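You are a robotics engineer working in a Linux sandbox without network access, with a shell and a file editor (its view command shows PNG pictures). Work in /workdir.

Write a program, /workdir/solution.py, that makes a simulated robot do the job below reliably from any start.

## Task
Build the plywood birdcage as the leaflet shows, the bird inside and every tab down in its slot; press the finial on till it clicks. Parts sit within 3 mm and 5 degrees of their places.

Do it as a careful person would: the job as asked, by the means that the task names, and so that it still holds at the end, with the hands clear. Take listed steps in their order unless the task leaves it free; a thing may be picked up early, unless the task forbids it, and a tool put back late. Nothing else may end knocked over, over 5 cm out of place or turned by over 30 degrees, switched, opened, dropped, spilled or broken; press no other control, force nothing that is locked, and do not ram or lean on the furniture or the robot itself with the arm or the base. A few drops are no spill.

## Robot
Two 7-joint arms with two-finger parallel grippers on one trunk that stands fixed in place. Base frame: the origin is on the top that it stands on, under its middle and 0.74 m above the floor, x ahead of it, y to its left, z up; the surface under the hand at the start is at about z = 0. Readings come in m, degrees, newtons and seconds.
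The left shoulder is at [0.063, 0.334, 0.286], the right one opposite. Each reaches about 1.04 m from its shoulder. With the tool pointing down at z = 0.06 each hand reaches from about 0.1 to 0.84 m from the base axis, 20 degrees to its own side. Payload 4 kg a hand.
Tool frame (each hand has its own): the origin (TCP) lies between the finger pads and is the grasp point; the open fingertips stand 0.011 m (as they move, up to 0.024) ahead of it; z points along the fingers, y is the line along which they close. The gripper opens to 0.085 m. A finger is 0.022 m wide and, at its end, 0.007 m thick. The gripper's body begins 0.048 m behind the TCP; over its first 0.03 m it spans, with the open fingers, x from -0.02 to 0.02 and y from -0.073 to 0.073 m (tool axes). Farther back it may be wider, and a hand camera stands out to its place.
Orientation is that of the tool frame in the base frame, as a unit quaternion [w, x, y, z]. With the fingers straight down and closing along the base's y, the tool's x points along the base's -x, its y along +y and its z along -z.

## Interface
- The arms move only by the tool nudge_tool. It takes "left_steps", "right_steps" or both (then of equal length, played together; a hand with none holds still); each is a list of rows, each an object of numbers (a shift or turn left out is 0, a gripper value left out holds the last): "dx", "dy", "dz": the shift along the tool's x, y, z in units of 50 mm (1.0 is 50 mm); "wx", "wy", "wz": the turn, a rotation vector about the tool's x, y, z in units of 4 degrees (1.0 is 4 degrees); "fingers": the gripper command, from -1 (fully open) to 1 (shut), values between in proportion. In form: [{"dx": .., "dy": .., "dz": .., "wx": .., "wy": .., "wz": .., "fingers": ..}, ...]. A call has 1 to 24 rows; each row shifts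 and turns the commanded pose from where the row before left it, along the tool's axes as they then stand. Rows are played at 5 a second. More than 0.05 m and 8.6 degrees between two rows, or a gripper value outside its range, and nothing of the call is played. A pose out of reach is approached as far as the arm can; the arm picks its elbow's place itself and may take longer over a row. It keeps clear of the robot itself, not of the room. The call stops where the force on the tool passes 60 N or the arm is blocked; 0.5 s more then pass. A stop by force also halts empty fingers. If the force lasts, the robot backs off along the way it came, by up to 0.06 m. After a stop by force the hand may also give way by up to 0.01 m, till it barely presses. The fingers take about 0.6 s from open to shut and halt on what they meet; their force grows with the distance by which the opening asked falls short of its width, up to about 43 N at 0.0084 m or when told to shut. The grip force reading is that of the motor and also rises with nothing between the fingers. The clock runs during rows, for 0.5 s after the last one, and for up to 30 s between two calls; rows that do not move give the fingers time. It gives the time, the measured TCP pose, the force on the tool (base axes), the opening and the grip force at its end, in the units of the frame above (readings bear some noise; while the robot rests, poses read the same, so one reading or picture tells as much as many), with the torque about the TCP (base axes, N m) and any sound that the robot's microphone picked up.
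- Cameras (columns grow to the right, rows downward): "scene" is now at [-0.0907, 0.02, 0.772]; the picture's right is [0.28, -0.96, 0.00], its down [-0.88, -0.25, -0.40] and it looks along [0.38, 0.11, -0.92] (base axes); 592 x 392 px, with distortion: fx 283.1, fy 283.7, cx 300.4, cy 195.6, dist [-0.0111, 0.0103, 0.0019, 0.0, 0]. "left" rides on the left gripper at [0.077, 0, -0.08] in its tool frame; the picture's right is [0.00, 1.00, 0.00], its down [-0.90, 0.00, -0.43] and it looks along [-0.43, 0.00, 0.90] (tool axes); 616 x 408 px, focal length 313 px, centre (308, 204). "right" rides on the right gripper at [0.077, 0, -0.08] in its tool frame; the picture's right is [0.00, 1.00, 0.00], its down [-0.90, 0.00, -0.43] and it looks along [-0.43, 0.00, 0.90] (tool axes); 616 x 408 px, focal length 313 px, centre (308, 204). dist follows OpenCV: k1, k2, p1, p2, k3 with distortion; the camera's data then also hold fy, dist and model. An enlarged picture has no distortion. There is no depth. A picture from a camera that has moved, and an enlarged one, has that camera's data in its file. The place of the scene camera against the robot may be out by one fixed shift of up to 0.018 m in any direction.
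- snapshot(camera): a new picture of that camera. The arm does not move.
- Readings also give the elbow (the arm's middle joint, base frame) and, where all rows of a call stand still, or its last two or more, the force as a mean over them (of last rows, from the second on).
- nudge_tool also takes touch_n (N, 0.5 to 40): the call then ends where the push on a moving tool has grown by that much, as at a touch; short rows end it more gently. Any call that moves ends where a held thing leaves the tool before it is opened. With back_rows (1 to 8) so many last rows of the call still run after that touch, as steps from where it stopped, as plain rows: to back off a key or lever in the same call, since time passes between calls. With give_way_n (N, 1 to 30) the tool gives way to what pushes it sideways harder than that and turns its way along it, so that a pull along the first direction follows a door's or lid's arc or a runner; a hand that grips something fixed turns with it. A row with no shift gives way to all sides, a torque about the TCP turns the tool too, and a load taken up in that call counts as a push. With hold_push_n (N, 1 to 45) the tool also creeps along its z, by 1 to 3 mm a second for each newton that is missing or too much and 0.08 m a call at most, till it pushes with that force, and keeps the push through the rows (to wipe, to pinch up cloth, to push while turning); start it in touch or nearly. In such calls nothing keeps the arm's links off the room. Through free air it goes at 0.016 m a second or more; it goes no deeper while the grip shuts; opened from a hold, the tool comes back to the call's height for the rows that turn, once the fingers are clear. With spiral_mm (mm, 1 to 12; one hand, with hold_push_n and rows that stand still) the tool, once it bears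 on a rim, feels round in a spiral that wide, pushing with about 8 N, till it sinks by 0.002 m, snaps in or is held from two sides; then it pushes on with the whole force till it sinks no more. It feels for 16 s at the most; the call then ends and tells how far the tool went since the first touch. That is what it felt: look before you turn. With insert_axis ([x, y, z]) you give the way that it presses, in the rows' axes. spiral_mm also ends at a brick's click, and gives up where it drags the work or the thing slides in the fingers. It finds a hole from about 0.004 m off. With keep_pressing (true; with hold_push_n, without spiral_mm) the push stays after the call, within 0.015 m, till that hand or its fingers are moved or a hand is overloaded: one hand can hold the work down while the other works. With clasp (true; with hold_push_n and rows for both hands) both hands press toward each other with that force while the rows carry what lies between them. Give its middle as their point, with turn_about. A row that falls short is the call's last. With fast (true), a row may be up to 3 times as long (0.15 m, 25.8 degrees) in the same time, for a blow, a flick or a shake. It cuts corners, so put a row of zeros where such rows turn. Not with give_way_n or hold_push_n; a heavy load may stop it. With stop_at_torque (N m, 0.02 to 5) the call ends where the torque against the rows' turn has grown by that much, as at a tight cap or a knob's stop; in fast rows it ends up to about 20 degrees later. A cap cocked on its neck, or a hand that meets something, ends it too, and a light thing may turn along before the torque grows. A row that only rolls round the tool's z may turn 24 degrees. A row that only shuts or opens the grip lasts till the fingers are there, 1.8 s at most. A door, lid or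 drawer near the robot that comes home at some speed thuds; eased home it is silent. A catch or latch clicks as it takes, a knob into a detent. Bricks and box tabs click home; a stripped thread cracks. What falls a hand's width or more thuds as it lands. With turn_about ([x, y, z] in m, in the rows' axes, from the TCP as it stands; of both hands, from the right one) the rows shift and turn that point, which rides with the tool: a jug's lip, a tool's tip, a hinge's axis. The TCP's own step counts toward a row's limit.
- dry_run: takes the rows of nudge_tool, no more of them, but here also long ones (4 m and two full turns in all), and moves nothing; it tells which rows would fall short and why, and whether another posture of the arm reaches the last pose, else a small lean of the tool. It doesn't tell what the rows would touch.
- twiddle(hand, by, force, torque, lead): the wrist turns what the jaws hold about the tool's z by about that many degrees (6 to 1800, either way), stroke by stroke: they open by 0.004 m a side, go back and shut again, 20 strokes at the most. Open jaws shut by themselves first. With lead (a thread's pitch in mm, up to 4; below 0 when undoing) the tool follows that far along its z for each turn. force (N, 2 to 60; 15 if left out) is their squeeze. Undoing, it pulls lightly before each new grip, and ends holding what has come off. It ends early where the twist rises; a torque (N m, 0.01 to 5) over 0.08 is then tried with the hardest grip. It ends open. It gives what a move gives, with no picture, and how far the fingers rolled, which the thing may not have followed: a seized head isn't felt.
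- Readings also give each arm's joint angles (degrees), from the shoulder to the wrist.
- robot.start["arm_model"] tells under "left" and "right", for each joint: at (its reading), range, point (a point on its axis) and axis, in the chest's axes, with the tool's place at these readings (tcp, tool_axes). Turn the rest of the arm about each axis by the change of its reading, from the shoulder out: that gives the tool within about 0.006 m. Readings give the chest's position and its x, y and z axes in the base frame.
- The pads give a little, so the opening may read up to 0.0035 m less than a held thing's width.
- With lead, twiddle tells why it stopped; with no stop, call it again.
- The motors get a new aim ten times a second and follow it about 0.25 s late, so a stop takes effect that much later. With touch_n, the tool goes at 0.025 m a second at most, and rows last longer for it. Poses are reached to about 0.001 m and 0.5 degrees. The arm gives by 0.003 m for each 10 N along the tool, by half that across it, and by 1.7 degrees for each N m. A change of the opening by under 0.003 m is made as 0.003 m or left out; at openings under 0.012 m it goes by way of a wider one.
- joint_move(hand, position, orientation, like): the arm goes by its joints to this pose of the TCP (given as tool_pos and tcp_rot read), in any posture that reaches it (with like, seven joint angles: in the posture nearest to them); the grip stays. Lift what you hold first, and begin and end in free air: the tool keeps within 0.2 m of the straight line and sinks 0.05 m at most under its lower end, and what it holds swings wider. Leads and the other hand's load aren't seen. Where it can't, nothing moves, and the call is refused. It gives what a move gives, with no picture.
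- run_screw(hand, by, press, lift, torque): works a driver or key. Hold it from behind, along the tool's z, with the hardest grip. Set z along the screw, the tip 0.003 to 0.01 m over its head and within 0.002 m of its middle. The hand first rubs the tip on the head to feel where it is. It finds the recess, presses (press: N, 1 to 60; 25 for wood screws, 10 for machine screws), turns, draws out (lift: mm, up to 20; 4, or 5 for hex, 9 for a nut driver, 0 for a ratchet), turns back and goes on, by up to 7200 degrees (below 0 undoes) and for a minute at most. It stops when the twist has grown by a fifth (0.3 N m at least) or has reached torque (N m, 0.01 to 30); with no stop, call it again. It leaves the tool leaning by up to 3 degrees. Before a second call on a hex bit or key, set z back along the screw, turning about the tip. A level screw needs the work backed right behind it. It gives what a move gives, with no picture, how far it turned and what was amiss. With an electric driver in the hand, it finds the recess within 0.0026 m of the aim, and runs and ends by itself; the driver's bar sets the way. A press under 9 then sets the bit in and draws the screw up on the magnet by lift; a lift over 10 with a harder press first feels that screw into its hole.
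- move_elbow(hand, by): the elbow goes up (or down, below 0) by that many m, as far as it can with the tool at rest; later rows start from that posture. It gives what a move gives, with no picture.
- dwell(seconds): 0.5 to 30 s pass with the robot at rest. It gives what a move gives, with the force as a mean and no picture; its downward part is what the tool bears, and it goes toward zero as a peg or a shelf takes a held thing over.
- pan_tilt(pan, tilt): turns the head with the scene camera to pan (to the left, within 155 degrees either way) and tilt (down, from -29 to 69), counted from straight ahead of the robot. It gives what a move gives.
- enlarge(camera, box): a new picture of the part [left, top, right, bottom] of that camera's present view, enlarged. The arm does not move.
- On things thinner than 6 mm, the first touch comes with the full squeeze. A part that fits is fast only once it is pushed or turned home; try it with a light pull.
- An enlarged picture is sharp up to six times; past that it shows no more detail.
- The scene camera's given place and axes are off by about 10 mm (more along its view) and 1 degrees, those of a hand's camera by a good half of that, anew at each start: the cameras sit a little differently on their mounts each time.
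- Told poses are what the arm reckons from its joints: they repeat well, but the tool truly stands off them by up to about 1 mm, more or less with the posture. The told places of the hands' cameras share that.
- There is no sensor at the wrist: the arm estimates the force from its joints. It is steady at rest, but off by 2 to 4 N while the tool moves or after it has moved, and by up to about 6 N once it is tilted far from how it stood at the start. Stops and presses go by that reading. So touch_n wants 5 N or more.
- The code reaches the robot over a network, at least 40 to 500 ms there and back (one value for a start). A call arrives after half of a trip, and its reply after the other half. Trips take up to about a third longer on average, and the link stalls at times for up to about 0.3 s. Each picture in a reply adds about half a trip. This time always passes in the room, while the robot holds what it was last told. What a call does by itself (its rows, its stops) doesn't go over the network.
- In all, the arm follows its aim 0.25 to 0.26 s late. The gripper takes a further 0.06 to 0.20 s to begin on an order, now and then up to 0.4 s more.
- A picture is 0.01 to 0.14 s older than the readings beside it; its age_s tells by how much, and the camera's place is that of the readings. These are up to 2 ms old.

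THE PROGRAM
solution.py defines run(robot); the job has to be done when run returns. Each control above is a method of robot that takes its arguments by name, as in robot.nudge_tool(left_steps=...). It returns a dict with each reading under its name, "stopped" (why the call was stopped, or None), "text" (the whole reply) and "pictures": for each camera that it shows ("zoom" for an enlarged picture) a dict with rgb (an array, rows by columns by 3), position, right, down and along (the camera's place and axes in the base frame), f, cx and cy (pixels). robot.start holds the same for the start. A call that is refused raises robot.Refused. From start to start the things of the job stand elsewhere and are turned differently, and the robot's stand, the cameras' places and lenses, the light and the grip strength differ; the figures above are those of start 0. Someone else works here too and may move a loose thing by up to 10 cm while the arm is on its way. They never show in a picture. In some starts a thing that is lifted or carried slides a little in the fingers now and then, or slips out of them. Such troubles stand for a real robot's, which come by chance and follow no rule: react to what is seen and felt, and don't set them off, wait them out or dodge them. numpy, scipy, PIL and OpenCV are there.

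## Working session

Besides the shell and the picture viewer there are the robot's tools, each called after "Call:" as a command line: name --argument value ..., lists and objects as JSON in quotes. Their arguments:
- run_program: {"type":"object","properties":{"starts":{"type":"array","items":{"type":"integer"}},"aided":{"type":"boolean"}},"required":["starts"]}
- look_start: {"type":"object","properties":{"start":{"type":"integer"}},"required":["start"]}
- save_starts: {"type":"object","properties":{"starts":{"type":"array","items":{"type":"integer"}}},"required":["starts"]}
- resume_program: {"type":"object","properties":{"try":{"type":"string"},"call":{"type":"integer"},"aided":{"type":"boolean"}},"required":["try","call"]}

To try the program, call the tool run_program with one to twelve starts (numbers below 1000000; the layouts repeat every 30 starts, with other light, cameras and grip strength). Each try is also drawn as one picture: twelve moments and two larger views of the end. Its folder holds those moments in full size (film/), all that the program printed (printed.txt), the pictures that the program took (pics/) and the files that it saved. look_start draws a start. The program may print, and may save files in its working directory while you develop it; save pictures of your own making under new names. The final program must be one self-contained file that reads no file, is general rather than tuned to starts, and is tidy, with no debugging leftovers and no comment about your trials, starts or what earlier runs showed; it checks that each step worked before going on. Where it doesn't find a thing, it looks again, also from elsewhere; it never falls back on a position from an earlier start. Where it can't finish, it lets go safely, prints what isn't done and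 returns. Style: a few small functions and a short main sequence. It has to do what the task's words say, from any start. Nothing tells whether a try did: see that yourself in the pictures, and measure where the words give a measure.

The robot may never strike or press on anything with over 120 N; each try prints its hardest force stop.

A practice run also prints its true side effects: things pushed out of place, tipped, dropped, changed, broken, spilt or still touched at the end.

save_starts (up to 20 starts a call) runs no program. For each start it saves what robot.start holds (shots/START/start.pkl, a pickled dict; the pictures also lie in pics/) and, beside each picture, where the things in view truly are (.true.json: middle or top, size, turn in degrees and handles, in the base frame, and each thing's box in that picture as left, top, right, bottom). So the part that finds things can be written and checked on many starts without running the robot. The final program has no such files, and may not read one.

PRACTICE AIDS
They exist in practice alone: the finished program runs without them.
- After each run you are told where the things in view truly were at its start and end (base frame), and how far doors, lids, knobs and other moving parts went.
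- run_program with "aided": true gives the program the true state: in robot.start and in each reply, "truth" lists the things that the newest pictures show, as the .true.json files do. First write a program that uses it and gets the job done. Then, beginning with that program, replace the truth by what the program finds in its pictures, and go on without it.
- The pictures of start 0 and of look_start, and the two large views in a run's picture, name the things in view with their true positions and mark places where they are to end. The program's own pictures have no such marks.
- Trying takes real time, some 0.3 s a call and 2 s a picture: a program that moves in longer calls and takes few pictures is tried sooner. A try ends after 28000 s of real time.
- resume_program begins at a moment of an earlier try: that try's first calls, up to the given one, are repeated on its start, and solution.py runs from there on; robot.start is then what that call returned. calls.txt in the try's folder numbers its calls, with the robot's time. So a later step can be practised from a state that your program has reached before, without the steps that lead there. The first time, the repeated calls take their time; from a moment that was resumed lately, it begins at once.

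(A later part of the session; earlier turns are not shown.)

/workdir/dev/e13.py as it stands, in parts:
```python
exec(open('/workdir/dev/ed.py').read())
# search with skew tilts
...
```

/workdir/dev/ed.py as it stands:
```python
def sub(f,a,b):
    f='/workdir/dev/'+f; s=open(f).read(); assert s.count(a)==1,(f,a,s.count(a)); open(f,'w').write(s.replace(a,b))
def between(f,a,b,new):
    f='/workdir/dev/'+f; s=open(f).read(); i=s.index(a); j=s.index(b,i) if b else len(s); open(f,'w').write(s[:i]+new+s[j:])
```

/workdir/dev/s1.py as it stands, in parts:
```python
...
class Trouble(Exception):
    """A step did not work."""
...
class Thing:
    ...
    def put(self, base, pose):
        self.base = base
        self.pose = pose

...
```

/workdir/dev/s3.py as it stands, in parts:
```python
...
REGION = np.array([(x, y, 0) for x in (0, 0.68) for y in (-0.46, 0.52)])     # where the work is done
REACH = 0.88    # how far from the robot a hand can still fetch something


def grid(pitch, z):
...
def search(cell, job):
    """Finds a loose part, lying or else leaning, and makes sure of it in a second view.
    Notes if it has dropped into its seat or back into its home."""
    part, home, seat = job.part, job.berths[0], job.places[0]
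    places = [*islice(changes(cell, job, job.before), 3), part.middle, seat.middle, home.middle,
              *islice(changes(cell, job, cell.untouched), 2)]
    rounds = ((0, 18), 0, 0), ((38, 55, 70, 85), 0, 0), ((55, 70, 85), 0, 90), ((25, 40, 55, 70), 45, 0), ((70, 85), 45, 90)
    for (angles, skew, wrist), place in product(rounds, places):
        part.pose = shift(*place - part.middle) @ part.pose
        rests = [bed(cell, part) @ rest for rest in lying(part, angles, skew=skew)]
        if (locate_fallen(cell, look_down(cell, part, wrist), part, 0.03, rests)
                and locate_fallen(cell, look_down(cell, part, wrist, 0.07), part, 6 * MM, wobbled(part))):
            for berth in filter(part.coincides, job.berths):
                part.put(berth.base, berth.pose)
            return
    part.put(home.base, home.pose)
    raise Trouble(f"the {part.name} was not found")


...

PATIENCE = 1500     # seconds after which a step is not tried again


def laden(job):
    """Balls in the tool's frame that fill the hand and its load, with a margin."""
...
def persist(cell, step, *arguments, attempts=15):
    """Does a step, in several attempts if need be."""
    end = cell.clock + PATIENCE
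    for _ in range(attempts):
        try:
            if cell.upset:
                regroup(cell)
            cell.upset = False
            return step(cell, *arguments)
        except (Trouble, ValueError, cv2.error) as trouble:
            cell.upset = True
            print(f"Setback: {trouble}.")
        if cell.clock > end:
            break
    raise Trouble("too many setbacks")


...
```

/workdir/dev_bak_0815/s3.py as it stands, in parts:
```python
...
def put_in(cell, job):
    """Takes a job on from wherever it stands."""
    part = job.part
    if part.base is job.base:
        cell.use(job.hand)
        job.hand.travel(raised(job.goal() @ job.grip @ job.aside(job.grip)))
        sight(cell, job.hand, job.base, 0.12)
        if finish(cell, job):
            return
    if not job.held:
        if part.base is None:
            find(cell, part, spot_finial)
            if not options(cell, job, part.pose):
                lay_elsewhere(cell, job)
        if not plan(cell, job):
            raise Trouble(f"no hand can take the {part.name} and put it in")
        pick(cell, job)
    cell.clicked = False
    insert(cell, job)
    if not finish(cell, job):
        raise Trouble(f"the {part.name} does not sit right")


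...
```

```bash
cd /workdir; grep -A12 "straighten" runs/050_start21/log.txt | cut -c1-170 | head -16; python3 - <<'E'
exec(open('/workdir/dev/ed.py').read())
sub('s3.py','''PATIENCE = 1500     # seconds after which a step is not tried again


''','''''')
sub('s3.py','''REACH = 0.88    # how far from the robot a hand can still fetch something
''','''REACH = 0.88    # how far from the robot a hand can still fetch something
PATIENCE = 2400     # seconds on the clock after which nothing is searched for or tried again
''')
sub('s3.py','''    end = cell.clock + PATIENCE
''','')
sub('s3.py','if cell.clock > end:','if cell.clock > PATIENCE:')
sub('s3.py','''                part.put(berth.base, berth.pose)
            return
''','''                part.put(berth.base, berth.pose)
            return
        if cell.clock > PATIENCE:
            break
''')
sub('s3.py','''        raise Trouble(f"the {part.name} does not''','''        raise Trouble(f"the {part.name} does not''') if 0 else 0
E
cat dev/s1.py dev/s2.py dev/s3.py > solution.py; grep -n -B3 -A3 "handling the parts" solution.py; python3 - <<'E'
import ast,builtins,runpy
src=open('/workdir/solution.py').read()
t=ast.parse(src)
stored={n.id for n in ast.walk(t) if isinstance(n,ast.Name) and isinstance(n.ctx,ast.Store)}|{n.name for n in ast.walk(t) if isinstance(n,(ast.FunctionDef,ast.ClassDef))}|{a.arg for a in ast.walk(t) if isinstance(a,ast.arg)}|{(a.asname or a.name) for n in ast.walk(t) if isinstance(n,(ast.Import,ast.ImportFrom)) for a in n.names}|{n.name for n in ast.walk(t) if isinstance(n,ast.ExceptHandler)}
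loaded={n.id for n in ast.walk(t) if isinstance(n,ast.Name) and isinstance(n.ctx,ast.Load)}|{n.attr for n in ast.walk(t) if isinstance(n,ast.Attribute)}
print('undefined',{n.id for n in ast.walk(t) if isinstance(n,ast.Name) and isinstance(n.ctx,ast.Load)}-stored-set(dir(builtins)))
print('unused',stored-loaded)
print(runpy.run_path('/workdir/solution.py')['run'], len(src.split('\n')), max(map(len,src.split('\n'))))
E
grep -nE "truth|open\(|pickle|\.after|repairs|drill|start [0-9]" solution.py; sed -n '/^def put_in/,$p' solution.py
```

```text
132   311  straighten bird
133   311    best bird [0.15] moved 0.0 [307.60 -3.27 18.24 0.09 -0.14 -95.11]
133   311    best bird [0.92 0.87 0.34 0.31] moved 1.1 [308.06 -4.20 18.54 0.27 -0.59 -79.56]
140   334    = TrueTRUE bird-est [-0.67 0.05 0.26] yaw -95.0 tilt 0 calls 8
142   336  scan plinth 0.87 [0.00 -0.00 0.00 0.00 0.00 0.00]
142   336  best plinth [0.89 0.89] moved 0.9 [307.69 -2.61 0.51 0.03 -0.02 -95.02]
144   339  best plinth [0.90] moved 0.8 [306.98 -3.07 0.45 0.10 -0.12 -94.96]
144   339  scan bird 0.84 [-0.00 -0.00 -0.00 -0.00 0.00 -0.00]
144   339  fit  bird 0.94 [0.12 0.18 0.38 -0.16 -0.03 -0.60] -> [307.12 -3.17 18.83 -0.06 -0.14 -95.55]
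144   339  sits_right TrueTRUE bird-est [-0.01 -0.17 0.05] yaw -95.0 tilt 0  calls 2
144   339  ready_finial finial
149   355    search_finial finial
151   359      best finial [0.91 0.91 0.72 0.71] moved 3.6 [349.11 -288.31 11.07 -179.98 78.03 36.66]
1283-    raise Trouble(f"no hand can take the {job.part.name}")
1284-
1285-
1286:# ---------------------------------------------------------------- handling the parts
1287-
1288-def laden(job):
1289-    """Balls in the tool's frame that fill the hand and its load, with a margin."""
undefined set()
unused {None, 'run', '_', '__init__', '__post_init__'}
<function run at 0x7fb61e520860> 1683 133
def put_in(cell, job, last_move=True):
    """Takes a job on from wherever it stands, through as many moves as it needs; the last one may be left out.
    After a setback it also sees to the part's neighbour."""
    part = job.part
    job.before = job.before or cell.overview(REGION)
    for _ in range(6):
        if part.base is None:
            search_finial(cell, part) if part.name == "finial" else search(cell, job)
        if not (cell.move and cell.move.held):
            done = job.hand and part.base and any(map(part.coincides, job.seats)) and finish(cell, job)
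            if cell.shaken and job.neighbour and (done or part.root.name == "board"):
                put_in(cell, job.neighbour)
                cell.shaken = False
            if done:
                return
            cell.move, cell.clicked = next_move(cell, job), False
            if cell.move is job and not last_move:
                return
            pick(cell, cell.move)
        if len(cell.move.how.pegs):
            insert(cell, cell.move)
        else:
            set_down(cell, cell.move, cell.move.seat)
    raise Trouble(f"the {part.name} is not in yet")


def regroup(cell):
    """After a step has failed: sees to the grip, gets the hands out of the way and finds the bases afresh."""
    hand, move, cell.shaken = cell.working, cell.move, True
    if move and move.held:
        move.hand.fingers(0)
        if move.hand.gap < 0.8 * MM:
            below = [seat for seat in (move.seat, move.origin)
                     if norm((seat.pose - move.part.pose)[:2, 3]) < 0.01 and seat.name not in FLAT]
            move.part.put(*((below[0].base, below[0].pose) if below else (None, move.part.pose)))
    if move and not move.held and hand is move.hand:
        hand.fingers(max(hand.gap, move.opening))
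        hand.move(hand.pose @ BACK, step=0.02)
    pic = cell.overview(REGION)
    for base in map(cell.named, BASES):
        before = base.pose
        locate(cell, pic, base, 0.12)
        if norm((base.pose - before)[:3, 3]) < 15 * MM:     # the hands' cameras have measured it better
            base.pose = before


def persist(cell, step, *arguments, attempts=15):
    """Does a step, in several attempts if need be."""
    for _ in range(attempts):
        try:
            if cell.upset:
                regroup(cell)
            cell.upset = False
            return step(cell, *arguments)
        except (Trouble, ValueError, cv2.error) as trouble:
            cell.upset = True
            print(f"Setback: {trouble}.")
        if cell.clock > PATIENCE:
            break
    raise Trouble("too many setbacks")


def withdraw(cell):
    """Sets down whatever is held, and parks the hands."""
    if cell.move and cell.move.held:
        set_down(cell, cell.move, cell.move.origin)
    for hand in cell.hands:
        hand.park()


# ---------------------------------------------------------------- the job

def unpack(cell):
    """Sets up the models of the kit as it comes. Returns the leaflet's steps."""
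    def step(part, base, seat, guide=()):
        return Job(part, [part.at(base, seat)], guide, HANDLING[part.name])
    board, stand, plinth = (cell.add(name, None, shift(x=-1) @ turn(z=-90)) for name in BASES)
    walls = [cell.add("side" if k else "door", stand, shift(0, -0.09 + 0.06 * k, 0.018)) for k in range(4)]
    bird, roof, slotted, spiked = (cell.add(name, board, shift(*np.array(place) * MM)) for name, place in (
        ("bird", (-25, 7.5, 14)), ("roof frame", (0, -82.5, 22)),
        ("slotted arch", (0, 62.5, 14)), ("spiked arch", (0, 122.5, 14))))
    jobs = [step(bird, plinth, shift(z=0.018)),
            *(step(wall, plinth, turn(z=a) @ shift(0, -0.042, 0.018)) for wall, a in zip(walls, (0, 90, 270, 180))),
            step(roof, plinth, shift(z=0.108), walls),
            step(slotted, roof, shift(z=0.006)),
            step(spiked, roof, shift(z=0.006) @ turn(z=90))]
    for job in jobs:
        job.neighbour = jobs[0] if job.part in walls else jobs[-2] if job.part is spiked else None
        alike = [job] + [other for other in jobs if other is not job and other.how.pegs is job.how.pegs]
        job.berths = [job.part.at(place.base, place.local @ turn(z=a))
                      for other in alike for place in (other.part, *other.places) for a in (0, 180)]
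    return jobs + [step(cell.add("finial", None, shift(x=-1)), spiked, shift(z=0.048), [roof, slotted, spiked])]


def survey(cell):
    """Finds the kit, and gets the three cameras to agree with the arms."""
    plinth = cell.named("plinth")
    for hand in cell.hands:
        persist(cell, lambda _: hand.swing(PARKED))
    for name in BASES:
        persist(cell, find, cell.named(name), spot_base)
    for hand in cell.hands:
        persist(cell, calibrate, hand, plinth)
    persist(cell, align_overview, plinth)
    cell.untouched = cell.overview(REGION)
    map_clutter(cell, cell.untouched)
    spot_finial(cell, cell.overview, cell.named("finial"))


def ready_finial(cell, job):
    """Stands the finial up while there is no cage to knock against. If that fails, it is left for its own step."""
    top = job.part.at(cell.named("plinth"), shift(z=0.162))
    with suppress(Trouble):
        persist(cell, put_in, replace(job, places=[top], tried=[]), False, attempts=4)


def run(robot):
    cell = Cell(robot)
    jobs = unpack(cell)
    try:
        survey(cell)
        ready_finial(cell, jobs[-1])
        while jobs:
            persist(cell, put_in, jobs[0])
            jobs.pop(0)
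        print("The birdcage is built.")
    except Trouble as trouble:
        print(f"Stopped: {trouble}. Not done: {', '.join(job.part.name for job in jobs)}.")
    with suppress(Trouble):
        persist(cell, withdraw, attempts=3)
```

```bash
cd /workdir; mkdir -p dev_bak_2242; cp dev/s?.py dev_bak_2242/; cp solution.py dev_bak_2242/final_v2.py; md5sum solution.py
```

```text
47d5b4d6c40a9a5f8c25788e1ebef05f  solution.py
```

Call:
run_program --starts '[42,43,44,45,46,47,48,49,50,51,52,53]' --aided false

```text
start 42: the program ran to its end; ended at 944 s after 427 calls; force stops 0; side effects: none; picture: runs/051_start42/film.png
truly, at the start (base frame, m): cage plinth middle [0.214, 0.048, 0.009], turned 133.0 degrees; cage door middle [0.253, 0.282, 0.06], turned -113.0 degrees; cage side middle [0.308, 0.259, 0.06], turned -113.0 degrees; cage side middle [0.364, 0.235, 0.06], turned -113.0 degrees; cage side middle [0.419, 0.212, 0.06], turned -113.0 degrees; yellow bird middle [0.38, -0.143, 0.04], turned -94.0 degrees; roof frame middle [0.289, -0.164, 0.025], turned -94.0 degrees; slotted arch middle [0.433, -0.173, 0.035], turned -94.0 degrees; spiked arch middle [0.493, -0.176, 0.04], turned -94.0 degrees; yellow finial middle [0.373, -0.277, 0.008], turned 30.0 degrees; slotted stand middle [0.336, 0.247, 0.009], turned -113.0 degrees; parts board middle [0.371, -0.169, 0.011], turned -94.0 degrees; birdcage leaflet middle [0.641, 0.021, 0.133], turned -88.0 degrees; dark arm middle [0.388, -0.368, 0.008], turned 0.0 degrees; masking tape middle [0.673, -0.328, 0.013], turned -90.0 degrees; pale arm middle [0.388, -0.433, 0.008], turned 0.0 degrees
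truly, at the end (base frame, m): cage plinth middle [0.214, 0.048, 0.009], turned 133.0 degrees; cage door middle [0.183, 0.019, 0.06], turned 133.0 degrees; cage side middle [0.242, 0.017, 0.06], turned -137.0 degrees; cage side middle [0.185, 0.078, 0.06], turned 43.0 degrees; cage side middle [0.245, 0.076, 0.06], turned 133.0 degrees; yellow bird middle [0.213, 0.048, 0.044], turned -47.0 degrees; roof frame middle [0.214, 0.048, 0.111], turned 133.0 degrees; slotted arch middle [0.214, 0.047, 0.135], turned 133.0 degrees; spiked arch middle [0.213, 0.047, 0.14], turned -137.0 degrees; yellow finial middle [0.213, 0.047, 0.176], turned 84.0 degrees; winder foot middle [0.368, -0.673, 0.01], turned -90.0 degrees; ribbon reel middle [0.268, 0.6, 0.008], turned -75.0 degrees; button tin middle [0.383, 0.6, 0.008], turned -110.0 degrees; pink mailer right inner wall middle [0.294, 0.726, 0.002], turned to 0.0 degrees (shut 90.0, open 0.0); cross foot middle [0.368, -0.498, 0.01], turned 0.0 degrees; pale arm middle [0.388, -0.433, 0.008], turned 0.0 degrees
truly, parts that move: pink mailer right outer wall turns from 90 (shut) to 0 (open) degrees: -0 at the start, -0 to -0 on the way, -0 at the end; pink mailer right front ear turns from 90 (shut) to 0 (open) degrees: -0 at the start, -0 to -0 on the way, -0 at the end; pink mailer right inner wall turns from 90 (shut) to 0 (open) degrees: 0 at the start, 0 to 0 on the way, 0 at the end
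The birdcage is built.

start 43: the program ran to its end; ended at 772 s after 386 calls; force stops 0; side effects: none; picture: runs/051_start43/film.png
truly, at the start (base frame, m): cage plinth middle [0.299, 0.201, 0.009], turned 100.0 degrees; cage door middle [0.193, 0.354, 0.06], turned -89.0 degrees; cage side middle [0.253, 0.355, 0.06], turned -89.0 degrees; cage side middle [0.313, 0.356, 0.06], turned -89.0 degrees; cage side middle [0.373, 0.358, 0.06], turned -89.0 degrees; yellow bird middle [0.335, 0.026, 0.04], turned -86.0 degrees; roof frame middle [0.247, -0.006, 0.025], turned -86.0 degrees; slotted arch middle [0.391, 0.004, 0.035], turned -86.0 degrees; spiked arch middle [0.451, 0.008, 0.04], turned -86.0 degrees; yellow finial middle [0.36, -0.187, 0.008], turned 38.0 degrees; tape dispenser middle [0.628, 0.63, 0.036], turned -76.0 degrees; parts board middle [0.329, 0.0, 0.011], turned -86.0 degrees; birdcage leaflet middle [0.591, 0.134, 0.133], turned -90.0 degrees; slotted stand middle [0.283, 0.356, 0.009], turned -89.0 degrees; ribbon reel middle [0.218, 0.7, 0.008], turned -75.0 degrees
truly, at the end (base frame, m): cage plinth middle [0.299, 0.202, 0.009], turned 101.0 degrees; cage door middle [0.258, 0.194, 0.06], turned 101.0 degrees; cage side middle [0.307, 0.16, 0.06], turned 11.0 degrees; cage side middle [0.291, 0.243, 0.06], turned -169.0 degrees; cage side middle [0.341, 0.209, 0.06], turned -80.0 degrees; yellow bird middle [0.299, 0.203, 0.044], turned -79.0 degrees; roof frame middle [0.299, 0.201, 0.111], turned 100.0 degrees; slotted arch middle [0.3, 0.201, 0.135], turned -80.0 degrees; spiked arch middle [0.299, 0.201, 0.14], turned 10.0 degrees; yellow finial middle [0.299, 0.201, 0.176], turned 171.0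 degrees; tall peg middle [0.443, -0.753, 0.057], turned -90.0 degrees; red peg middle [0.383, -0.753, 0.031], turned -90.0 degrees; winder foot middle [0.318, -0.573, 0.01], turned -90.0 degrees; button tin middle [0.333, 0.7, 0.008], turned -110.0 degrees; tall peg middle [0.443, -0.808, 0.057], turned -90.0 degrees; peg board middle [0.331, -0.808, 0.013], turned -90.0 degrees
truly, parts that move: pink mailer right inner wall turns from 90 (shut) to 0 (open) degrees: 0 at the start, 0 to 0 on the way, 0 at the end; pink mailer right wall top turns from 90 (shut) to 0 (open) degrees: -0 at the start, -0 to -0 on the way, -0 at the end; pink mailer right back ear turns from 90 (shut) to 0 (open) degrees: 0 at the start, 0 to 0 on the way, 0 at the end; pink mailer right outer wall turns from 90 (shut) to 0 (open) degrees: -0 at the start, -0 to -0 on the way, -0 at the end
The birdcage is built.

start 44: the program ran to its end; ended at 940 s after 434 calls; force stops 0; side effects: none; picture: runs/051_start44/film.png
truly, at the start (base frame, m): cage plinth middle [0.325, 0.03, 0.009], turned -37.0 degrees; cage door middle [0.223, 0.202, 0.06], turned -90.0 degrees; cage side middle [0.283, 0.202, 0.06], turned -90.0 degrees; cage side middle [0.343, 0.201, 0.06], turned -90.0 degrees; cage side middle [0.403, 0.201, 0.06], turned -90.0 degrees; yellow bird middle [0.332, -0.136, 0.04], turned -85.0 degrees; roof frame middle [0.245, -0.17, 0.025], turned -85.0 degrees; slotted arch middle [0.389, -0.157, 0.035], turned -85.0 degrees; spiked arch middle [0.449, -0.152, 0.04], turned -85.0 degrees; yellow finial middle [0.39, -0.283, 0.008], turned 21.0 degrees; birdcage leaflet middle [0.595, 0.037, 0.133], turned -90.0 degrees; parts board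 middle [0.327, -0.163, 0.011], turned -85.0 degrees; slotted stand middle [0.313, 0.201, 0.009], turned -90.0 degrees; dark arm middle [0.338, -0.368, 0.008], turned 0.0 degrees; masking tape middle [0.623, -0.328, 0.013], turned -90.0 degrees; pale arm middle [0.338, -0.433, 0.008], turned 0.0 degrees
truly, at the end (base frame, m): cage plinth middle [0.325, 0.03, 0.009], turned -37.0 degrees; cage door middle [0.292, 0.055, 0.06], turned -127.0 degrees; cage side middle [0.3, -0.004, 0.06], turned -37.0 degrees; cage side middle [0.35, 0.063, 0.06], turned -37.0 degrees; cage side middle [0.359, 0.004, 0.06], turned 53.0 degrees; yellow bird middle [0.326, 0.03, 0.044], turned -127.0 degrees; roof frame middle [0.326, 0.03, 0.111], turned 53.0 degrees; slotted arch middle [0.326, 0.03, 0.135], turned -127.0 degrees; spiked arch middle [0.326, 0.03, 0.14], turned 143.0 degrees; yellow finial middle [0.326, 0.03, 0.176], turned 62.0 degrees; winder foot middle [0.318, -0.673, 0.01], turned -90.0 degrees; button tin middle [0.333, 0.6, 0.008], turned -110.0 degrees; ribbon reel middle [0.218, 0.6, 0.008], turned -75.0 degrees; cross foot middle [0.318, -0.498, 0.01], turned 0.0 degrees; pink mailer right inner wall middle [0.244, 0.726, 0.002], turned to 0.0 degrees (shut 90.0, open 0.0); tall peg middle [0.443, -0.853, 0.057], turned -90.0 degrees
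truly, parts that move: pink mailer right inner wall turns from 90 (shut) to 0 (open) degrees: 0 at the start, 0 to 0 on the way, 0 at the end; pink mailer right wall top turns from 90 (shut) to 0 (open) degrees: -0 at the start, -0 to -0 on the way, -0 at the end; pink mailer right outer wall turns from 90 (shut) to 0 (open) degrees: -0 at the start, -0 to -0 on the way, -0 at the end
Setback: a part slipped out of the right hand.
The birdcage is built.

start 45: the program ran to its end; ended at 728 s after 368 calls; force stops 0; side effects: none; picture: runs/051_start45/film.png
truly, at the start (base frame, m): cage plinth middle [0.427, 0.049, 0.009], turned -134.0 degrees; cage door middle [0.23, 0.23, 0.06], turned -77.0 degrees; cage side middle [0.288, 0.243, 0.06], turned -77.0 degrees; cage side middle [0.347, 0.256, 0.06], turned -77.0 degrees; cage side middle [0.405, 0.269, 0.06], turned -77.0 degrees; yellow bird middle [0.332, -0.103, 0.04], turned -95.0 degrees; roof frame middle [0.24, -0.121, 0.025], turned -95.0 degrees; slotted arch middle [0.384, -0.134, 0.035], turned -95.0 degrees; spiked arch middle [0.444, -0.14, 0.04], turned -95.0 degrees; yellow finial middle [0.313, 0.096, 0.008], turned -25.0 degrees; parts board middle [0.322, -0.128, 0.011], turned -95.0 degrees; birdcage leaflet middle [0.625, 0.01, 0.133], turned -89.0 degrees; slotted stand middle [0.317, 0.249, 0.009], turned -77.0 degrees; dark arm middle [0.388, -0.368, 0.008], turned 0.0 degrees; masking tape middle [0.673, -0.328, 0.013], turned -90.0 degrees; pale arm middle [0.388, -0.433, 0.008], turned 0.0 degrees
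truly, at the end (base frame, m): cage plinth middle [0.428, 0.048, 0.009], turned -133.0 degrees; cage door middle [0.397, 0.077, 0.06], turned -133.0 degrees; cage side middle [0.4, 0.018, 0.06], turned -43.0 degrees; cage side middle [0.457, 0.079, 0.06], turned -43.0 degrees; cage side middle [0.459, 0.019, 0.06], turned -133.0 degrees; yellow bird middle [0.429, 0.049, 0.044], turned -132.0 degrees; roof frame middle [0.428, 0.048, 0.111], turned -133.0 degrees; slotted arch middle [0.428, 0.048, 0.135], turned -133.0 degrees; spiked arch middle [0.428, 0.049, 0.14], turned -43.0 degrees; yellow finial middle [0.428, 0.049, 0.176], turned -127.0 degrees; winder foot middle [0.368, -0.673, 0.01], turned -90.0 degrees; ribbon reel middle [0.268, 0.6, 0.008], turned -75.0 degrees; button tin middle [0.383, 0.6, 0.008], turned -110.0 degrees; pink mailer right inner wall middle [0.294, 0.726, 0.002], turned to 0.0 degrees (shut 90.0, open 0.0); cross foot middle [0.368, -0.498, 0.01], turned 0.0 degrees; pink mailer right wall top middle [0.294, 0.755, 0.002], turned to -0.0 degrees (shut 90.0, open 0.0)
truly, parts that move: pink mailer right inner wall turns from 90 (shut) to 0 (open) degrees: 0 at the start, 0 to 0 on the way, 0 at the end; pink mailer right back ear turns from 90 (shut) to 0 (open) degrees: 0 at the start, 0 to 0 on the way, 0 at the end; pink mailer right front ear turns from 90 (shut) to 0 (open) degrees: -0 at the start, -0 to -0 on the way, -0 at the end; pink mailer right wall top turns from 90 (shut) to 0 (open) degrees: -0 at the start, -0 to -0 on the way, -0 at the end
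The birdcage is built.

start 46: the program ran to its end; ended at 832 s after 398 calls; force stops 0; side effects: none; picture: runs/051_start46/film.png
truly, at the start (base frame, m): cage plinth middle [0.351, 0.02, 0.009], turned 79.0 degrees; cage door middle [0.321, 0.204, 0.06], turned -68.0 degrees; cage side middle [0.376, 0.227, 0.06], turned -68.0 degrees; cage side middle [0.432, 0.25, 0.06], turned -68.0 degrees; cage side middle [0.487, 0.273, 0.06], turned -68.0 degrees; yellow bird middle [0.331, -0.147, 0.04], turned -76.0 degrees; roof frame middle [0.25, -0.194, 0.025], turned -76.0 degrees; slotted arch middle [0.391, -0.158, 0.035], turned -76.0 degrees; spiked arch middle [0.449, -0.143, 0.04], turned -76.0 degrees; yellow finial middle [0.462, -0.012, 0.008], turned 96.0 degrees; parts board middle [0.33, -0.174, 0.011], turned -76.0 degrees; slotted stand middle [0.404, 0.238, 0.009], turned -68.0 degrees; birdcage leaflet middle [0.644, 0.109, 0.133], turned -90.0 degrees; dark arm middle [0.388, -0.318, 0.008], turned 0.0 degrees; pale arm middle [0.388, -0.383, 0.008], turned 0.0 degrees; masking tape middle [0.673, -0.278, 0.013], turned -90.0 degrees
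truly, at the end (base frame, m): cage plinth middle [0.352, 0.02, 0.009], turned 79.0 degrees; cage door middle [0.31, 0.028, 0.06], turned -101.0 degrees; cage side middle [0.344, -0.021, 0.06], turned -11.0 degrees; cage side middle [0.36, 0.061, 0.06], turned -11.0 degrees; cage side middle [0.393, 0.012, 0.06], turned -101.0 degrees; yellow bird middle [0.352, 0.021, 0.044], turned -100.0 degrees; roof frame middle [0.352, 0.02, 0.111], turned -101.0 degrees; slotted arch middle [0.351, 0.02, 0.135], turned -101.0 degrees; spiked arch middle [0.351, 0.02, 0.14], turned -11.0 degrees; yellow finial middle [0.351, 0.02, 0.176], turned 160.0 degrees; winder foot middle [0.368, -0.623, 0.01], turned -90.0 degrees; ribbon reel middle [0.268, 0.65, 0.008], turned -75.0 degrees; button tin middle [0.383, 0.65, 0.008], turned -110.0 degrees; red peg middle [0.433, -0.803, 0.031], turned -90.0 degrees; tall peg middle [0.493, -0.803, 0.057], turned -90.0 degrees; tall peg middle [0.433, -0.858, 0.057], turned -90.0 degrees
truly, parts that move: pink mailer right outer wall turns from 90 (shut) to 0 (open) degrees: -0 at the start, -0 to -0 on the way, -0 at the end; pink mailer right front ear turns from 90 (shut) to 0 (open) degrees: -0 at the start, -0 to -0 on the way, -0 at the end
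Setback: the finial is not where it was.
The birdcage is built.

start 47: the program ran to its end; ended at 925 s after 416 calls; force stops 0; side effects: none; picture: runs/051_start47/film.png
truly, at the start (base frame, m): cage plinth middle [0.323, -0.008, 0.009], turned 84.0 degrees; cage door middle [0.251, 0.162, 0.06], turned -82.0 degrees; cage side middle [0.311, 0.17, 0.06], turned -82.0 degrees; cage side middle [0.37, 0.178, 0.06], turned -82.0 degrees; cage side middle [0.43, 0.186, 0.06], turned -82.0 degrees; yellow bird middle [0.381, -0.158, 0.04], turned -80.0 degrees; roof frame middle [0.297, -0.2, 0.025], turned -80.0 degrees; slotted arch middle [0.44, -0.174, 0.035], turned -80.0 degrees; spiked arch middle [0.499, -0.163, 0.04], turned -80.0 degrees; yellow finial middle [0.417, -0.312, 0.008], turned -37.0 degrees; parts board middle [0.378, -0.185, 0.011], turned -80.0 degrees; slotted stand middle [0.34, 0.174, 0.009], turned -82.0 degrees; birdcage leaflet middle [0.651, 0.007, 0.133], turned -90.0 degrees; dark arm middle [0.388, -0.368, 0.008], turned 0.0 degrees; pale arm middle [0.388, -0.433, 0.008], turned 0.0 degrees; masking tape middle [0.673, -0.328, 0.013], turned -90.0 degrees
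truly, at the end (base frame, m): cage plinth middle [0.324, -0.008, 0.009], turned 84.0 degrees; cage door middle [0.282, -0.004, 0.06], turned -96.0 degrees; cage side middle [0.32, -0.05, 0.06], turned -6.0 degrees; cage side middle [0.328, 0.034, 0.06], turned -6.0 degrees; cage side middle [0.366, -0.013, 0.06], turned -96.0 degrees; yellow bird middle [0.324, -0.008, 0.044], turned -96.0 degrees; roof frame middle [0.324, -0.008, 0.111], turned -96.0 degrees; slotted arch middle [0.324, -0.008, 0.135], turned -96.0 degrees; spiked arch middle [0.324, -0.009, 0.14], turned -6.0 degrees; yellow finial middle [0.324, -0.009, 0.176], turned 70.0 degrees; ribbon reel middle [0.268, 0.6, 0.008], turned -75.0 degrees; winder foot middle [0.368, -0.673, 0.01], turned -90.0 degrees; button tin middle [0.383, 0.6, 0.008], turned -110.0 degrees; pink mailer right inner wall middle [0.294, 0.726, 0.002], turned to 0.0 degrees (shut 90.0, open 0.0); cross foot middle [0.368, -0.498, 0.01], turned 0.0 degrees; pink mailer right back ear middle [0.371, 0.793, 0.002], turned to 0.0 degrees (shut 90.0, open 0.0)
truly, parts that move: pink mailer right front ear turns from 90 (shut) to 0 (open) degrees: -0 at the start, -0 to -0 on the way, -0 at the end; pink mailer right inner wall turns from 90 (shut) to 0 (open) degrees: 0 at the start, 0 to 0 on the way, 0 at the end; pink mailer right lid wing turns from 90 (shut) to 0 (open) degrees: 0 at the start, 0 to 0 on the way, 0 at the end; pink mailer front wall turns from 90 (shut) to 0 (open) degrees: 0 at the start, 0 to 0 on the way, 0 at the end; pink mailer right back ear turns from 90 (shut) to 0 (open) degrees: 0 at the start, 0 to 0 on the way, 0 at the end
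Setback: the finial is not where it was.
The birdcage is built.

start 48: the program ran to its end; ended at 885 s after 404 calls; force stops 0; side effects: none; picture: runs/051_start48/film.png
truly, at the start (base frame, m): cage plinth middle [0.304, 0.039, 0.009], turned -148.0 degrees; cage door middle [0.197, 0.208, 0.06], turned -80.0 degrees; cage side middle [0.256, 0.219, 0.06], turned -80.0 degrees; cage side middle [0.315, 0.229, 0.06], turned -80.0 degrees; cage side middle [0.375, 0.239, 0.06], turned -80.0 degrees; yellow bird middle [0.322, -0.142, 0.04], turned -91.0 degrees; roof frame middle [0.232, -0.167, 0.025], turned -91.0 degrees; slotted arch middle [0.377, -0.168, 0.035], turned -91.0 degrees; spiked arch middle [0.437, -0.169, 0.04], turned -91.0 degrees; yellow finial middle [0.321, -0.261, 0.008], turned 102.0 degrees; parts board middle [0.315, -0.168, 0.011], turned -91.0 degrees; birdcage leaflet middle [0.579, 0.043, 0.133], turned -92.0 degrees; slotted stand middle [0.286, 0.224, 0.009], turned -80.0 degrees; dark arm middle [0.338, -0.368, 0.008], turned 0.0 degrees; masking tape middle [0.623, -0.328, 0.013], turned -90.0 degrees; pale arm middle [0.338, -0.433, 0.008], turned 0.0 degrees
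truly, at the end (base frame, m): cage plinth middle [0.304, 0.039, 0.009], turned -148.0 degrees; cage door middle [0.268, 0.017, 0.06], turned -58.0 degrees; cage side middle [0.326, 0.003, 0.06], turned -148.0 degrees; cage side middle [0.282, 0.075, 0.06], turned -148.0 degrees; cage side middle [0.34, 0.061, 0.06], turned 122.0 degrees; yellow bird middle [0.304, 0.04, 0.044], turned -58.0 degrees; roof frame middle [0.304, 0.039, 0.111], turned 122.0 degrees; slotted arch middle [0.304, 0.039, 0.135], turned 122.0 degrees; spiked arch middle [0.305, 0.039, 0.14], turned -149.0 degrees; yellow finial middle [0.305, 0.039, 0.176], turned 110.0 degrees; winder foot middle [0.318, -0.673, 0.01], turned -90.0 degrees; button tin middle [0.333, 0.6, 0.008], turned -110.0 degrees; ribbon reel middle [0.218, 0.6, 0.008], turned -75.0 degrees; cross foot middle [0.318, -0.498, 0.01], turned 0.0 degrees; tall peg middle [0.443, -0.853, 0.057], turned -90.0 degrees; skein winder leaflet middle [0.597, -0.673, 0.133], turned -90.0 degrees
truly, parts that move: pink mailer right outer wall turns from 90 (shut) to 0 (open) degrees: -0 at the start, -0 to -0 on the way, -0 at the end; pink mailer right front ear turns from 90 (shut) to 0 (open) degrees: -0 at the start, -0 to -0 on the way, -0 at the end; pink mailer back wall turns from 90 (shut) to 0 (open) degrees: -0 at the start, -0 to -0 on the way, -0 at the end
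The birdcage is built.

start 49: the program ran to its end; ended at 895 s after 384 calls; force stops 0; side effects: none; picture: runs/051_start49/film.png
truly, at the start (base frame, m): cage plinth middle [0.231, 0.068, 0.009], turned -162.0 degrees; cage door middle [0.214, 0.256, 0.06], turned -64.0 degrees; cage side middle [0.268, 0.282, 0.06], turned -64.0 degrees; cage side middle [0.322, 0.308, 0.06], turned -64.0 degrees; cage side middle [0.376, 0.334, 0.06], turned -64.0 degrees; yellow bird middle [0.319, -0.094, 0.04], turned -91.0 degrees; roof frame middle [0.229, -0.118, 0.025], turned -91.0 degrees; slotted arch middle [0.374, -0.12, 0.035], turned -91.0 degrees; spiked arch middle [0.434, -0.121, 0.04], turned -91.0 degrees; yellow finial middle [0.345, -0.233, 0.008], turned -55.0 degrees; birdcage leaflet middle [0.597, 0.067, 0.133], turned -90.0 degrees; parts board middle [0.311, -0.119, 0.011], turned -91.0 degrees; slotted stand middle [0.295, 0.295, 0.009], turned -64.0 degrees; tape dispenser middle [0.628, 0.58, 0.036], turned -76.0 degrees; dark arm middle [0.338, -0.318, 0.008], turned 0.0 degrees
truly, at the end (base frame, m): cage plinth middle [0.231, 0.067, 0.009], turned -162.0 degrees; cage door middle [0.192, 0.053, 0.06], turned 108.0 degrees; cage side middle [0.244, 0.027, 0.06], turned 18.0 degrees; cage side middle [0.218, 0.107, 0.06], turned 18.0 degrees; cage side middle [0.271, 0.079, 0.06], turned -72.0 degrees; yellow bird middle [0.231, 0.068, 0.044], turned -72.0 degrees; roof frame middle [0.231, 0.066, 0.111], turned 108.0 degrees; slotted arch middle [0.231, 0.066, 0.135], turned -72.0 degrees; spiked arch middle [0.232, 0.067, 0.14], turned -162.0 degrees; yellow finial middle [0.232, 0.067, 0.176],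 turned 122.0 degrees; winder foot middle [0.318, -0.623, 0.01], turned -90.0 degrees; button tin middle [0.333, 0.65, 0.008], turned -110.0 degrees; ribbon reel middle [0.218, 0.65, 0.008], turned -75.0 degrees; tall peg middle [0.443, -0.803, 0.057], turned -90.0 degrees; red peg middle [0.383, -0.803, 0.031], turned -90.0 degrees; tall peg middle [0.383, -0.858, 0.057], turned -90.0 degrees
truly, parts that move: pink mailer right inner wall turns from 90 (shut) to 0 (open) degrees: 0 at the start, 0 to 0 on the way, 0 at the end; pink mailer right wall top turns from 90 (shut) to 0 (open) degrees: -0 at the start, -0 to -0 on the way, -0 at the end; pink mailer right back ear turns from 90 (shut) to 0 (open) degrees: 0 at the start, 0 to 0 on the way, 0 at the end; pink mailer right outer wall turns from 90 (shut) to 0 (open) degrees: -0 at the start, -0 to -0 on the way, -0 at the end
The birdcage is built.

start 50: the program ran to its end; ended at 1833 s after 599 calls; force stops 0; side effects: none; picture: runs/051_start50/film.png
truly, at the start (base frame, m): cage plinth middle [0.423, -0.023, 0.009], turned 34.0 degrees; cage door middle [0.234, 0.292, 0.06], turned -126.0 degrees; cage side middle [0.283, 0.257, 0.06], turned -126.0 degrees; cage side middle [0.331, 0.222, 0.06], turned -126.0 degrees; cage side middle [0.38, 0.187, 0.06], turned -126.0 degrees; yellow bird middle [0.293, -0.181, 0.04], turned -95.0 degrees; roof frame middle [0.201, -0.2, 0.025], turned -95.0 degrees; slotted arch middle [0.346, -0.212, 0.035], turned -95.0 degrees; spiked arch middle [0.405, -0.217, 0.04], turned -95.0 degrees; yellow finial middle [0.514, -0.266, 0.008], turned -5.0 degrees; slotted stand middle [0.307, 0.24, 0.009], turned -126.0 degrees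; parts board middle [0.283, -0.207, 0.011], turned -95.0 degrees; birdcage leaflet middle [0.647, 0.017, 0.133], turned -90.0 degrees; dark arm middle [0.388, -0.368, 0.008], turned 0.0 degrees; pale arm middle [0.388, -0.433, 0.008], turned 0.0 degrees; masking tape middle [0.673, -0.328, 0.013], turned -90.0 degrees
truly, at the end (base frame, m): cage plinth middle [0.423, -0.023, 0.009], turned 34.0 degrees; cage door middle [0.388, -0.047, 0.06], turned 124.0 degrees; cage side middle [0.446, -0.059, 0.06], turned -146.0 degrees; cage side middle [0.399, 0.011, 0.06], turned -146.0 degrees; cage side middle [0.458, 0.0, 0.06], turned -56.0 degrees; yellow bird middle [0.422, -0.023, 0.044], turned -56.0 degrees; roof frame middle [0.423, -0.024, 0.111], turned 124.0 degrees; slotted arch middle [0.423, -0.024, 0.135], turned 124.0 degrees; spiked arch middle [0.423, -0.024, 0.14], turned -146.0 degrees; yellow finial middle [0.56, -0.448, 0.009], turned 6.0 degrees; winder foot middle [0.368, -0.673, 0.01], turned -90.0 degrees; ribbon reel middle [0.268, 0.6, 0.008], turned -75.0 degrees; button tin middle [0.383, 0.6, 0.008], turned -110.0 degrees; pink mailer right inner wall middle [0.294, 0.726, 0.002], turned to 0.0 degrees (shut 90.0, open 0.0); cross foot middle [0.368, -0.498, 0.01], turned 0.0 degrees; pale arm middle [0.402, -0.45, 0.008], turned -5.0 degrees
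truly, parts that move: pink mailer right inner wall turns from 90 (shut) to 0 (open) degrees: 0 at the start, 0 to 0 on the way, 0 at the end
Setback: a part slipped out of the right hand.
Setback: the fingers did not get down to the finial.
Setback: the fingers did not get down to the finial.
Setback: the fingers did not get down to the finial.
Setback: the fingers did not get down to the finial.
Setback: the fingers did not get down to the finial.
Setback: the fingers did not get down to the finial.
Setback: the fingers did not get down to the finial.
Setback: the fingers did not get down to the finial.
Setback: the fingers did not get down to the finial.
Setback: the fingers did not get down to the finial.
Setback: the fingers did not get down to the finial.
Setback: the fingers did not get down to the finial.
Setback: the fingers did not get down to the finial.
Setback: the fingers did not get down to the finial.
Setback: the fingers did not get down to the finial.
Setback: the fingers did not get down to the finial.
Setback: the fingers did not get down to the finial.
Setback: the fingers did not get down to the finial.
Stopped: too many setbacks. Not done: finial.

start 51: the program ran to its end; ended at 829 s after 392 calls; force stops 0; side effects: none; picture: runs/051_start51/film.png
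truly, at the start (base frame, m): cage plinth middle [0.308, -0.003, 0.009], turned -95.0 degrees; cage door middle [0.144, 0.232, 0.06], turned -108.0 degrees; cage side middle [0.202, 0.214, 0.06], turned -108.0 degrees; cage side middle [0.259, 0.196, 0.06], turned -108.0 degrees; cage side middle [0.316, 0.177, 0.06], turned -108.0 degrees; yellow bird middle [0.336, -0.152, 0.04], turned -83.0 degrees; roof frame middle [0.249, -0.189, 0.025], turned -83.0 degrees; slotted arch middle [0.393, -0.171, 0.035], turned -83.0 degrees; spiked arch middle [0.453, -0.164, 0.04], turned -83.0 degrees; yellow finial middle [0.338, -0.295, 0.008], turned 165.0 degrees; birdcage leaflet middle [0.597, 0.017, 0.133], turned -90.0 degrees; masking tape middle [0.623, -0.328, 0.013], turned -90.0 degrees; parts board middle [0.331, -0.179, 0.011], turned -83.0 degrees; slotted stand middle [0.23, 0.205, 0.009], turned -108.0 degrees; dark arm middle [0.338, -0.368, 0.008], turned 0.0 degrees; pale arm middle [0.338, -0.433, 0.008], turned 0.0 degrees
truly, at the end (base frame, m): cage plinth middle [0.308, -0.003, 0.009], turned -95.0 degrees; cage door middle [0.266, 0.0, 0.06], turned 85.0 degrees; cage side middle [0.305, -0.045, 0.06], turned 175.0 degrees; cage side middle [0.312, 0.038, 0.06], turned 175.0 degrees; cage side middle [0.35, -0.007, 0.06], turned -95.0 degrees; yellow bird middle [0.308, -0.002, 0.044], turned -95.0 degrees; roof frame middle [0.308, -0.004, 0.111], turned -95.0 degrees; slotted arch middle [0.309, -0.003, 0.135], turned -95.0 degrees; spiked arch middle [0.309, -0.004, 0.14], turned -5.0 degrees; yellow finial middle [0.309, -0.004, 0.176], turned -84.0 degrees; winder foot middle [0.318, -0.673, 0.01], turned -90.0 degrees; button tin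 middle [0.333, 0.6, 0.008], turned -110.0 degrees; ribbon reel middle [0.218, 0.6, 0.008], turned -75.0 degrees; cross foot middle [0.318, -0.498, 0.01], turned 0.0 degrees; pink mailer right inner wall middle [0.244, 0.726, 0.002], turned to 0.0 degrees (shut 90.0, open 0.0); pink mailer right back ear middle [0.321, 0.793, 0.002], turned to 0.0 degrees (shut 90.0, open 0.0)
truly, parts that move: pink mailer right outer wall turns from 90 (shut) to 0 (open) degrees: -0 at the start, -0 to -0 on the way, -0 at the end; pink mailer right front ear turns from 90 (shut) to 0 (open) degrees: -0 at the start, -0 to -0 on the way, -0 at the end; pink mailer back wall turns from 90 (shut) to 0 (open) degrees: -0 at the start, -0 to -0 on the way, -0 at the end; pink mailer right inner wall turns from 90 (shut) to 0 (open) degrees: 0 at the start, 0 to 0 on the way, 0 at the end; pink mailer right back ear turns from 90 (shut) to 0 (open) degrees: 0 at the start, 0 to 0 on the way, 0 at the end
The birdcage is built.

start 52: the program ran to its end; ended at 826 s after 382 calls; force stops 0; side effects: none; picture: runs/051_start52/film.png
truly, at the start (base frame, m): cage plinth middle [0.218, 0.045, 0.009], turned 108.0 degrees; cage door middle [0.275, 0.212, 0.06], turned -76.0 degrees; cage side middle [0.333, 0.227, 0.06], turned -76.0 degrees; cage side middle [0.391, 0.242, 0.06], turned -76.0 degrees; cage side middle [0.449, 0.257, 0.06], turned -76.0 degrees; yellow bird middle [0.329, -0.147, 0.04], turned -76.0 degrees; roof frame middle [0.248, -0.194, 0.025], turned -76.0 degrees; slotted arch middle [0.389, -0.159, 0.035], turned -76.0 degrees; spiked arch middle [0.447, -0.145, 0.04], turned -76.0 degrees; yellow finial middle [0.502,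 0.043, 0.008], turned 59.0 degrees; slotted stand middle [0.362, 0.234, 0.009], turned -76.0 degrees; parts board middle [0.328, -0.174, 0.011], turned -76.0 degrees; birdcage leaflet middle [0.63, 0.005, 0.133], turned -90.0 degrees; button tin middle [0.383, 0.65, 0.008], turned -110.0 degrees; dark arm middle [0.388, -0.318, 0.008], turned 0.0 degrees; tape dispenser middle [0.678, 0.58, 0.036], turned -76.0 degrees
truly, at the end (base frame, m): cage plinth middle [0.218, 0.045, 0.009], turned 107.0 degrees; cage door middle [0.178, 0.032, 0.06], turned -73.0 degrees; cage side middle [0.23, 0.004, 0.06], turned 17.0 degrees; cage side middle [0.206, 0.085, 0.06], turned 17.0 degrees; cage side middle [0.259, 0.057, 0.06], turned -73.0 degrees; yellow bird middle [0.218, 0.045, 0.044], turned -73.0 degrees; roof frame middle [0.218, 0.045, 0.111], turned -73.0 degrees; slotted arch middle [0.218, 0.045, 0.135], turned -73.0 degrees; spiked arch middle [0.219, 0.045, 0.14], turned -163.0 degrees; yellow finial middle [0.219, 0.045, 0.176], turned 120.0 degrees; winder foot middle [0.368, -0.623, 0.01], turned -90.0 degrees; ribbon reel middle [0.268, 0.65, 0.008], turned -75.0 degrees; button tin middle [0.383, 0.65, 0.008], turned -110.0 degrees; pink mailer right inner wall middle [0.294, 0.776, 0.002], turned to 0.0 degrees (shut 90.0, open 0.0); red peg middle [0.433, -0.803, 0.031], turned -90.0 degrees; tall peg middle [0.493, -0.803, 0.057], turned -90.0 degrees
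truly, parts that move: pink mailer right inner wall turns from 90 (shut) to 0 (open) degrees: 0 at the start, 0 to 0 on the way, 0 at the end; pink mailer right front ear turns from 90 (shut) to 0 (open) degrees: -0 at the start, -0 to -0 on the way, -0 at the end; pink mailer right wall top turns from 90 (shut) to 0 (open) degrees: -0 at the start, -0 to -0 on the way, -0 at the end
The birdcage is built.

start 53: the program ran to its end; ended at 1355 s after 571 calls; force stops 0; side effects: none; picture: runs/051_start53/film.png
truly, at the start (base frame, m): cage plinth middle [0.204, 0.121, 0.009], turned 16.0 degrees; cage door middle [0.252, 0.302, 0.06], turned -102.0 degrees; cage side middle [0.31, 0.289, 0.06], turned -102.0 degrees; cage side middle [0.369, 0.276, 0.06], turned -102.0 degrees; cage side middle [0.427, 0.263, 0.06], turned -102.0 degrees; yellow bird middle [0.253, -0.059, 0.04], turned -74.0 degrees; roof frame middle [0.173, -0.109, 0.025], turned -74.0 degrees; slotted arch middle [0.313, -0.069, 0.035], turned -74.0 degrees; spiked arch middle [0.37, -0.052, 0.04], turned -74.0 degrees; yellow finial middle [0.416, -0.221, 0.008], turned 168.0 degrees; birdcage leaflet middle [0.61, 0.012, 0.133], turned -87.0 degrees; parts board middle [0.253, -0.086, 0.011], turned -74.0 degrees; button tin middle [0.383, 0.65, 0.008], turned -110.0 degrees; tape dispenser middle [0.678, 0.58, 0.036], turned -76.0 degrees; slotted stand middle [0.339, 0.283, 0.009], turned -102.0 degrees; dark arm middle [0.388, -0.318, 0.008], turned 0.0 degrees
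truly, at the end (base frame, m): cage plinth middle [0.204, 0.122, 0.009], turned 17.0 degrees; cage door middle [0.164, 0.11, 0.06], turned 106.0 degrees; cage side middle [0.216, 0.082, 0.06], turned -163.0 degrees; cage side middle [0.191, 0.162, 0.06], turned 17.0 degrees; cage side middle [0.244, 0.134, 0.06], turned 107.0 degrees; yellow bird middle [0.204, 0.123, 0.044], turned -73.0 degrees; roof frame middle [0.204, 0.122, 0.111], turned -73.0 degrees; slotted arch middle [0.204, 0.122, 0.135], turned -74.0 degrees; spiked arch middle [0.203, 0.122, 0.14], turned 16.0 degrees; yellow finial middle [0.203, 0.122, 0.176], turned -180.0 degrees; winder foot middle [0.368, -0.623, 0.01], turned -90.0 degrees; ribbon reel middle [0.268, 0.65, 0.008], turned -75.0 degrees; button tin middle [0.383, 0.65, 0.008], turned -110.0 degrees; pink mailer right inner wall middle [0.294, 0.776, 0.002], turned to 0.0 degrees (shut 90.0, open 0.0); red peg middle [0.433, -0.803, 0.031], turned -90.0 degrees; tall peg middle [0.493, -0.803, 0.057], turned -90.0 degrees
truly, parts that move: pink mailer right inner wall turns from 90 (shut) to 0 (open) degrees: 0 at the start, 0 to 0 on the way, 0 at the end; pink mailer right wall top turns from 90 (shut) to 0 (open) degrees: -0 at the start, -0 to -0 on the way, -0 at the end; pink mailer right outer wall turns from 90 (shut) to 0 (open) degrees: -0 at the start, -0 to -0 on the way, -0 at the end; pink mailer right back ear turns from 90 (shut) to 0 (open) degrees: 0 at the start, 0 to 0 on the way, 0 at the end
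Setback: a part slipped out of the right hand.
Setback: a part slipped out of the left hand.
Setback: a part slipped out of the right hand.
The birdcage is built.
```

```bash
cd /workdir; md5sum solution.py dev_bak_2242/final_v2.py; ls runs/051_start50 runs/051_start50/film; ls runs/051_start50/pics | grep png | sed -n '25,50p' | tr '\n' ' '; for s in 44 46 47 53; do echo "-- $s"; cat runs/051_start$s/printed.txt; done
```

```text
47d5b4d6c40a9a5f8c25788e1ebef05f  solution.py
47d5b4d6c40a9a5f8c25788e1ebef05f  dev_bak_2242/final_v2.py
runs/051_start50:
calls.txt
film
film.png
pics
printed.txt
solution.py

runs/051_start50/film:
00_0s.png
01_47s.png
02_108s.png
03_169s.png
04_254s.png
05_428s.png
06_594s.png
07_909s.png
08_1065s.png
09_1247s.png
10_1571s.png
11_1833s.png
073_zoom.png 074_zoom.png 075_zoom.png 076_zoom.png 077_zoom.png 078_zoom.png 081_zoom.png 088_zoom.png 103_zoom.png 106_zoom.png 108_zoom.png 109_zoom.png 112_zoom.png 118_zoom.png 125_zoom.png 128_zoom.png 133_zoom.png 142_zoom.png 145_zoom.png 150_zoom.png 159_zoom.png 160_zoom.png 166_zoom.png 169_zoom.png 175_zoom.png 180_zoom.png -- 44
Setback: a part slipped out of the right hand.
The birdcage is built.
-- 46
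Setback: the finial is not where it was.
The birdcage is built.
-- 47
Setback: the finial is not where it was.
The birdcage is built.
-- 53
Setback: a part slipped out of the right hand.
Setback: a part slipped out of the left hand.
Setback: a part slipped out of the right hand.
The birdcage is built.
```

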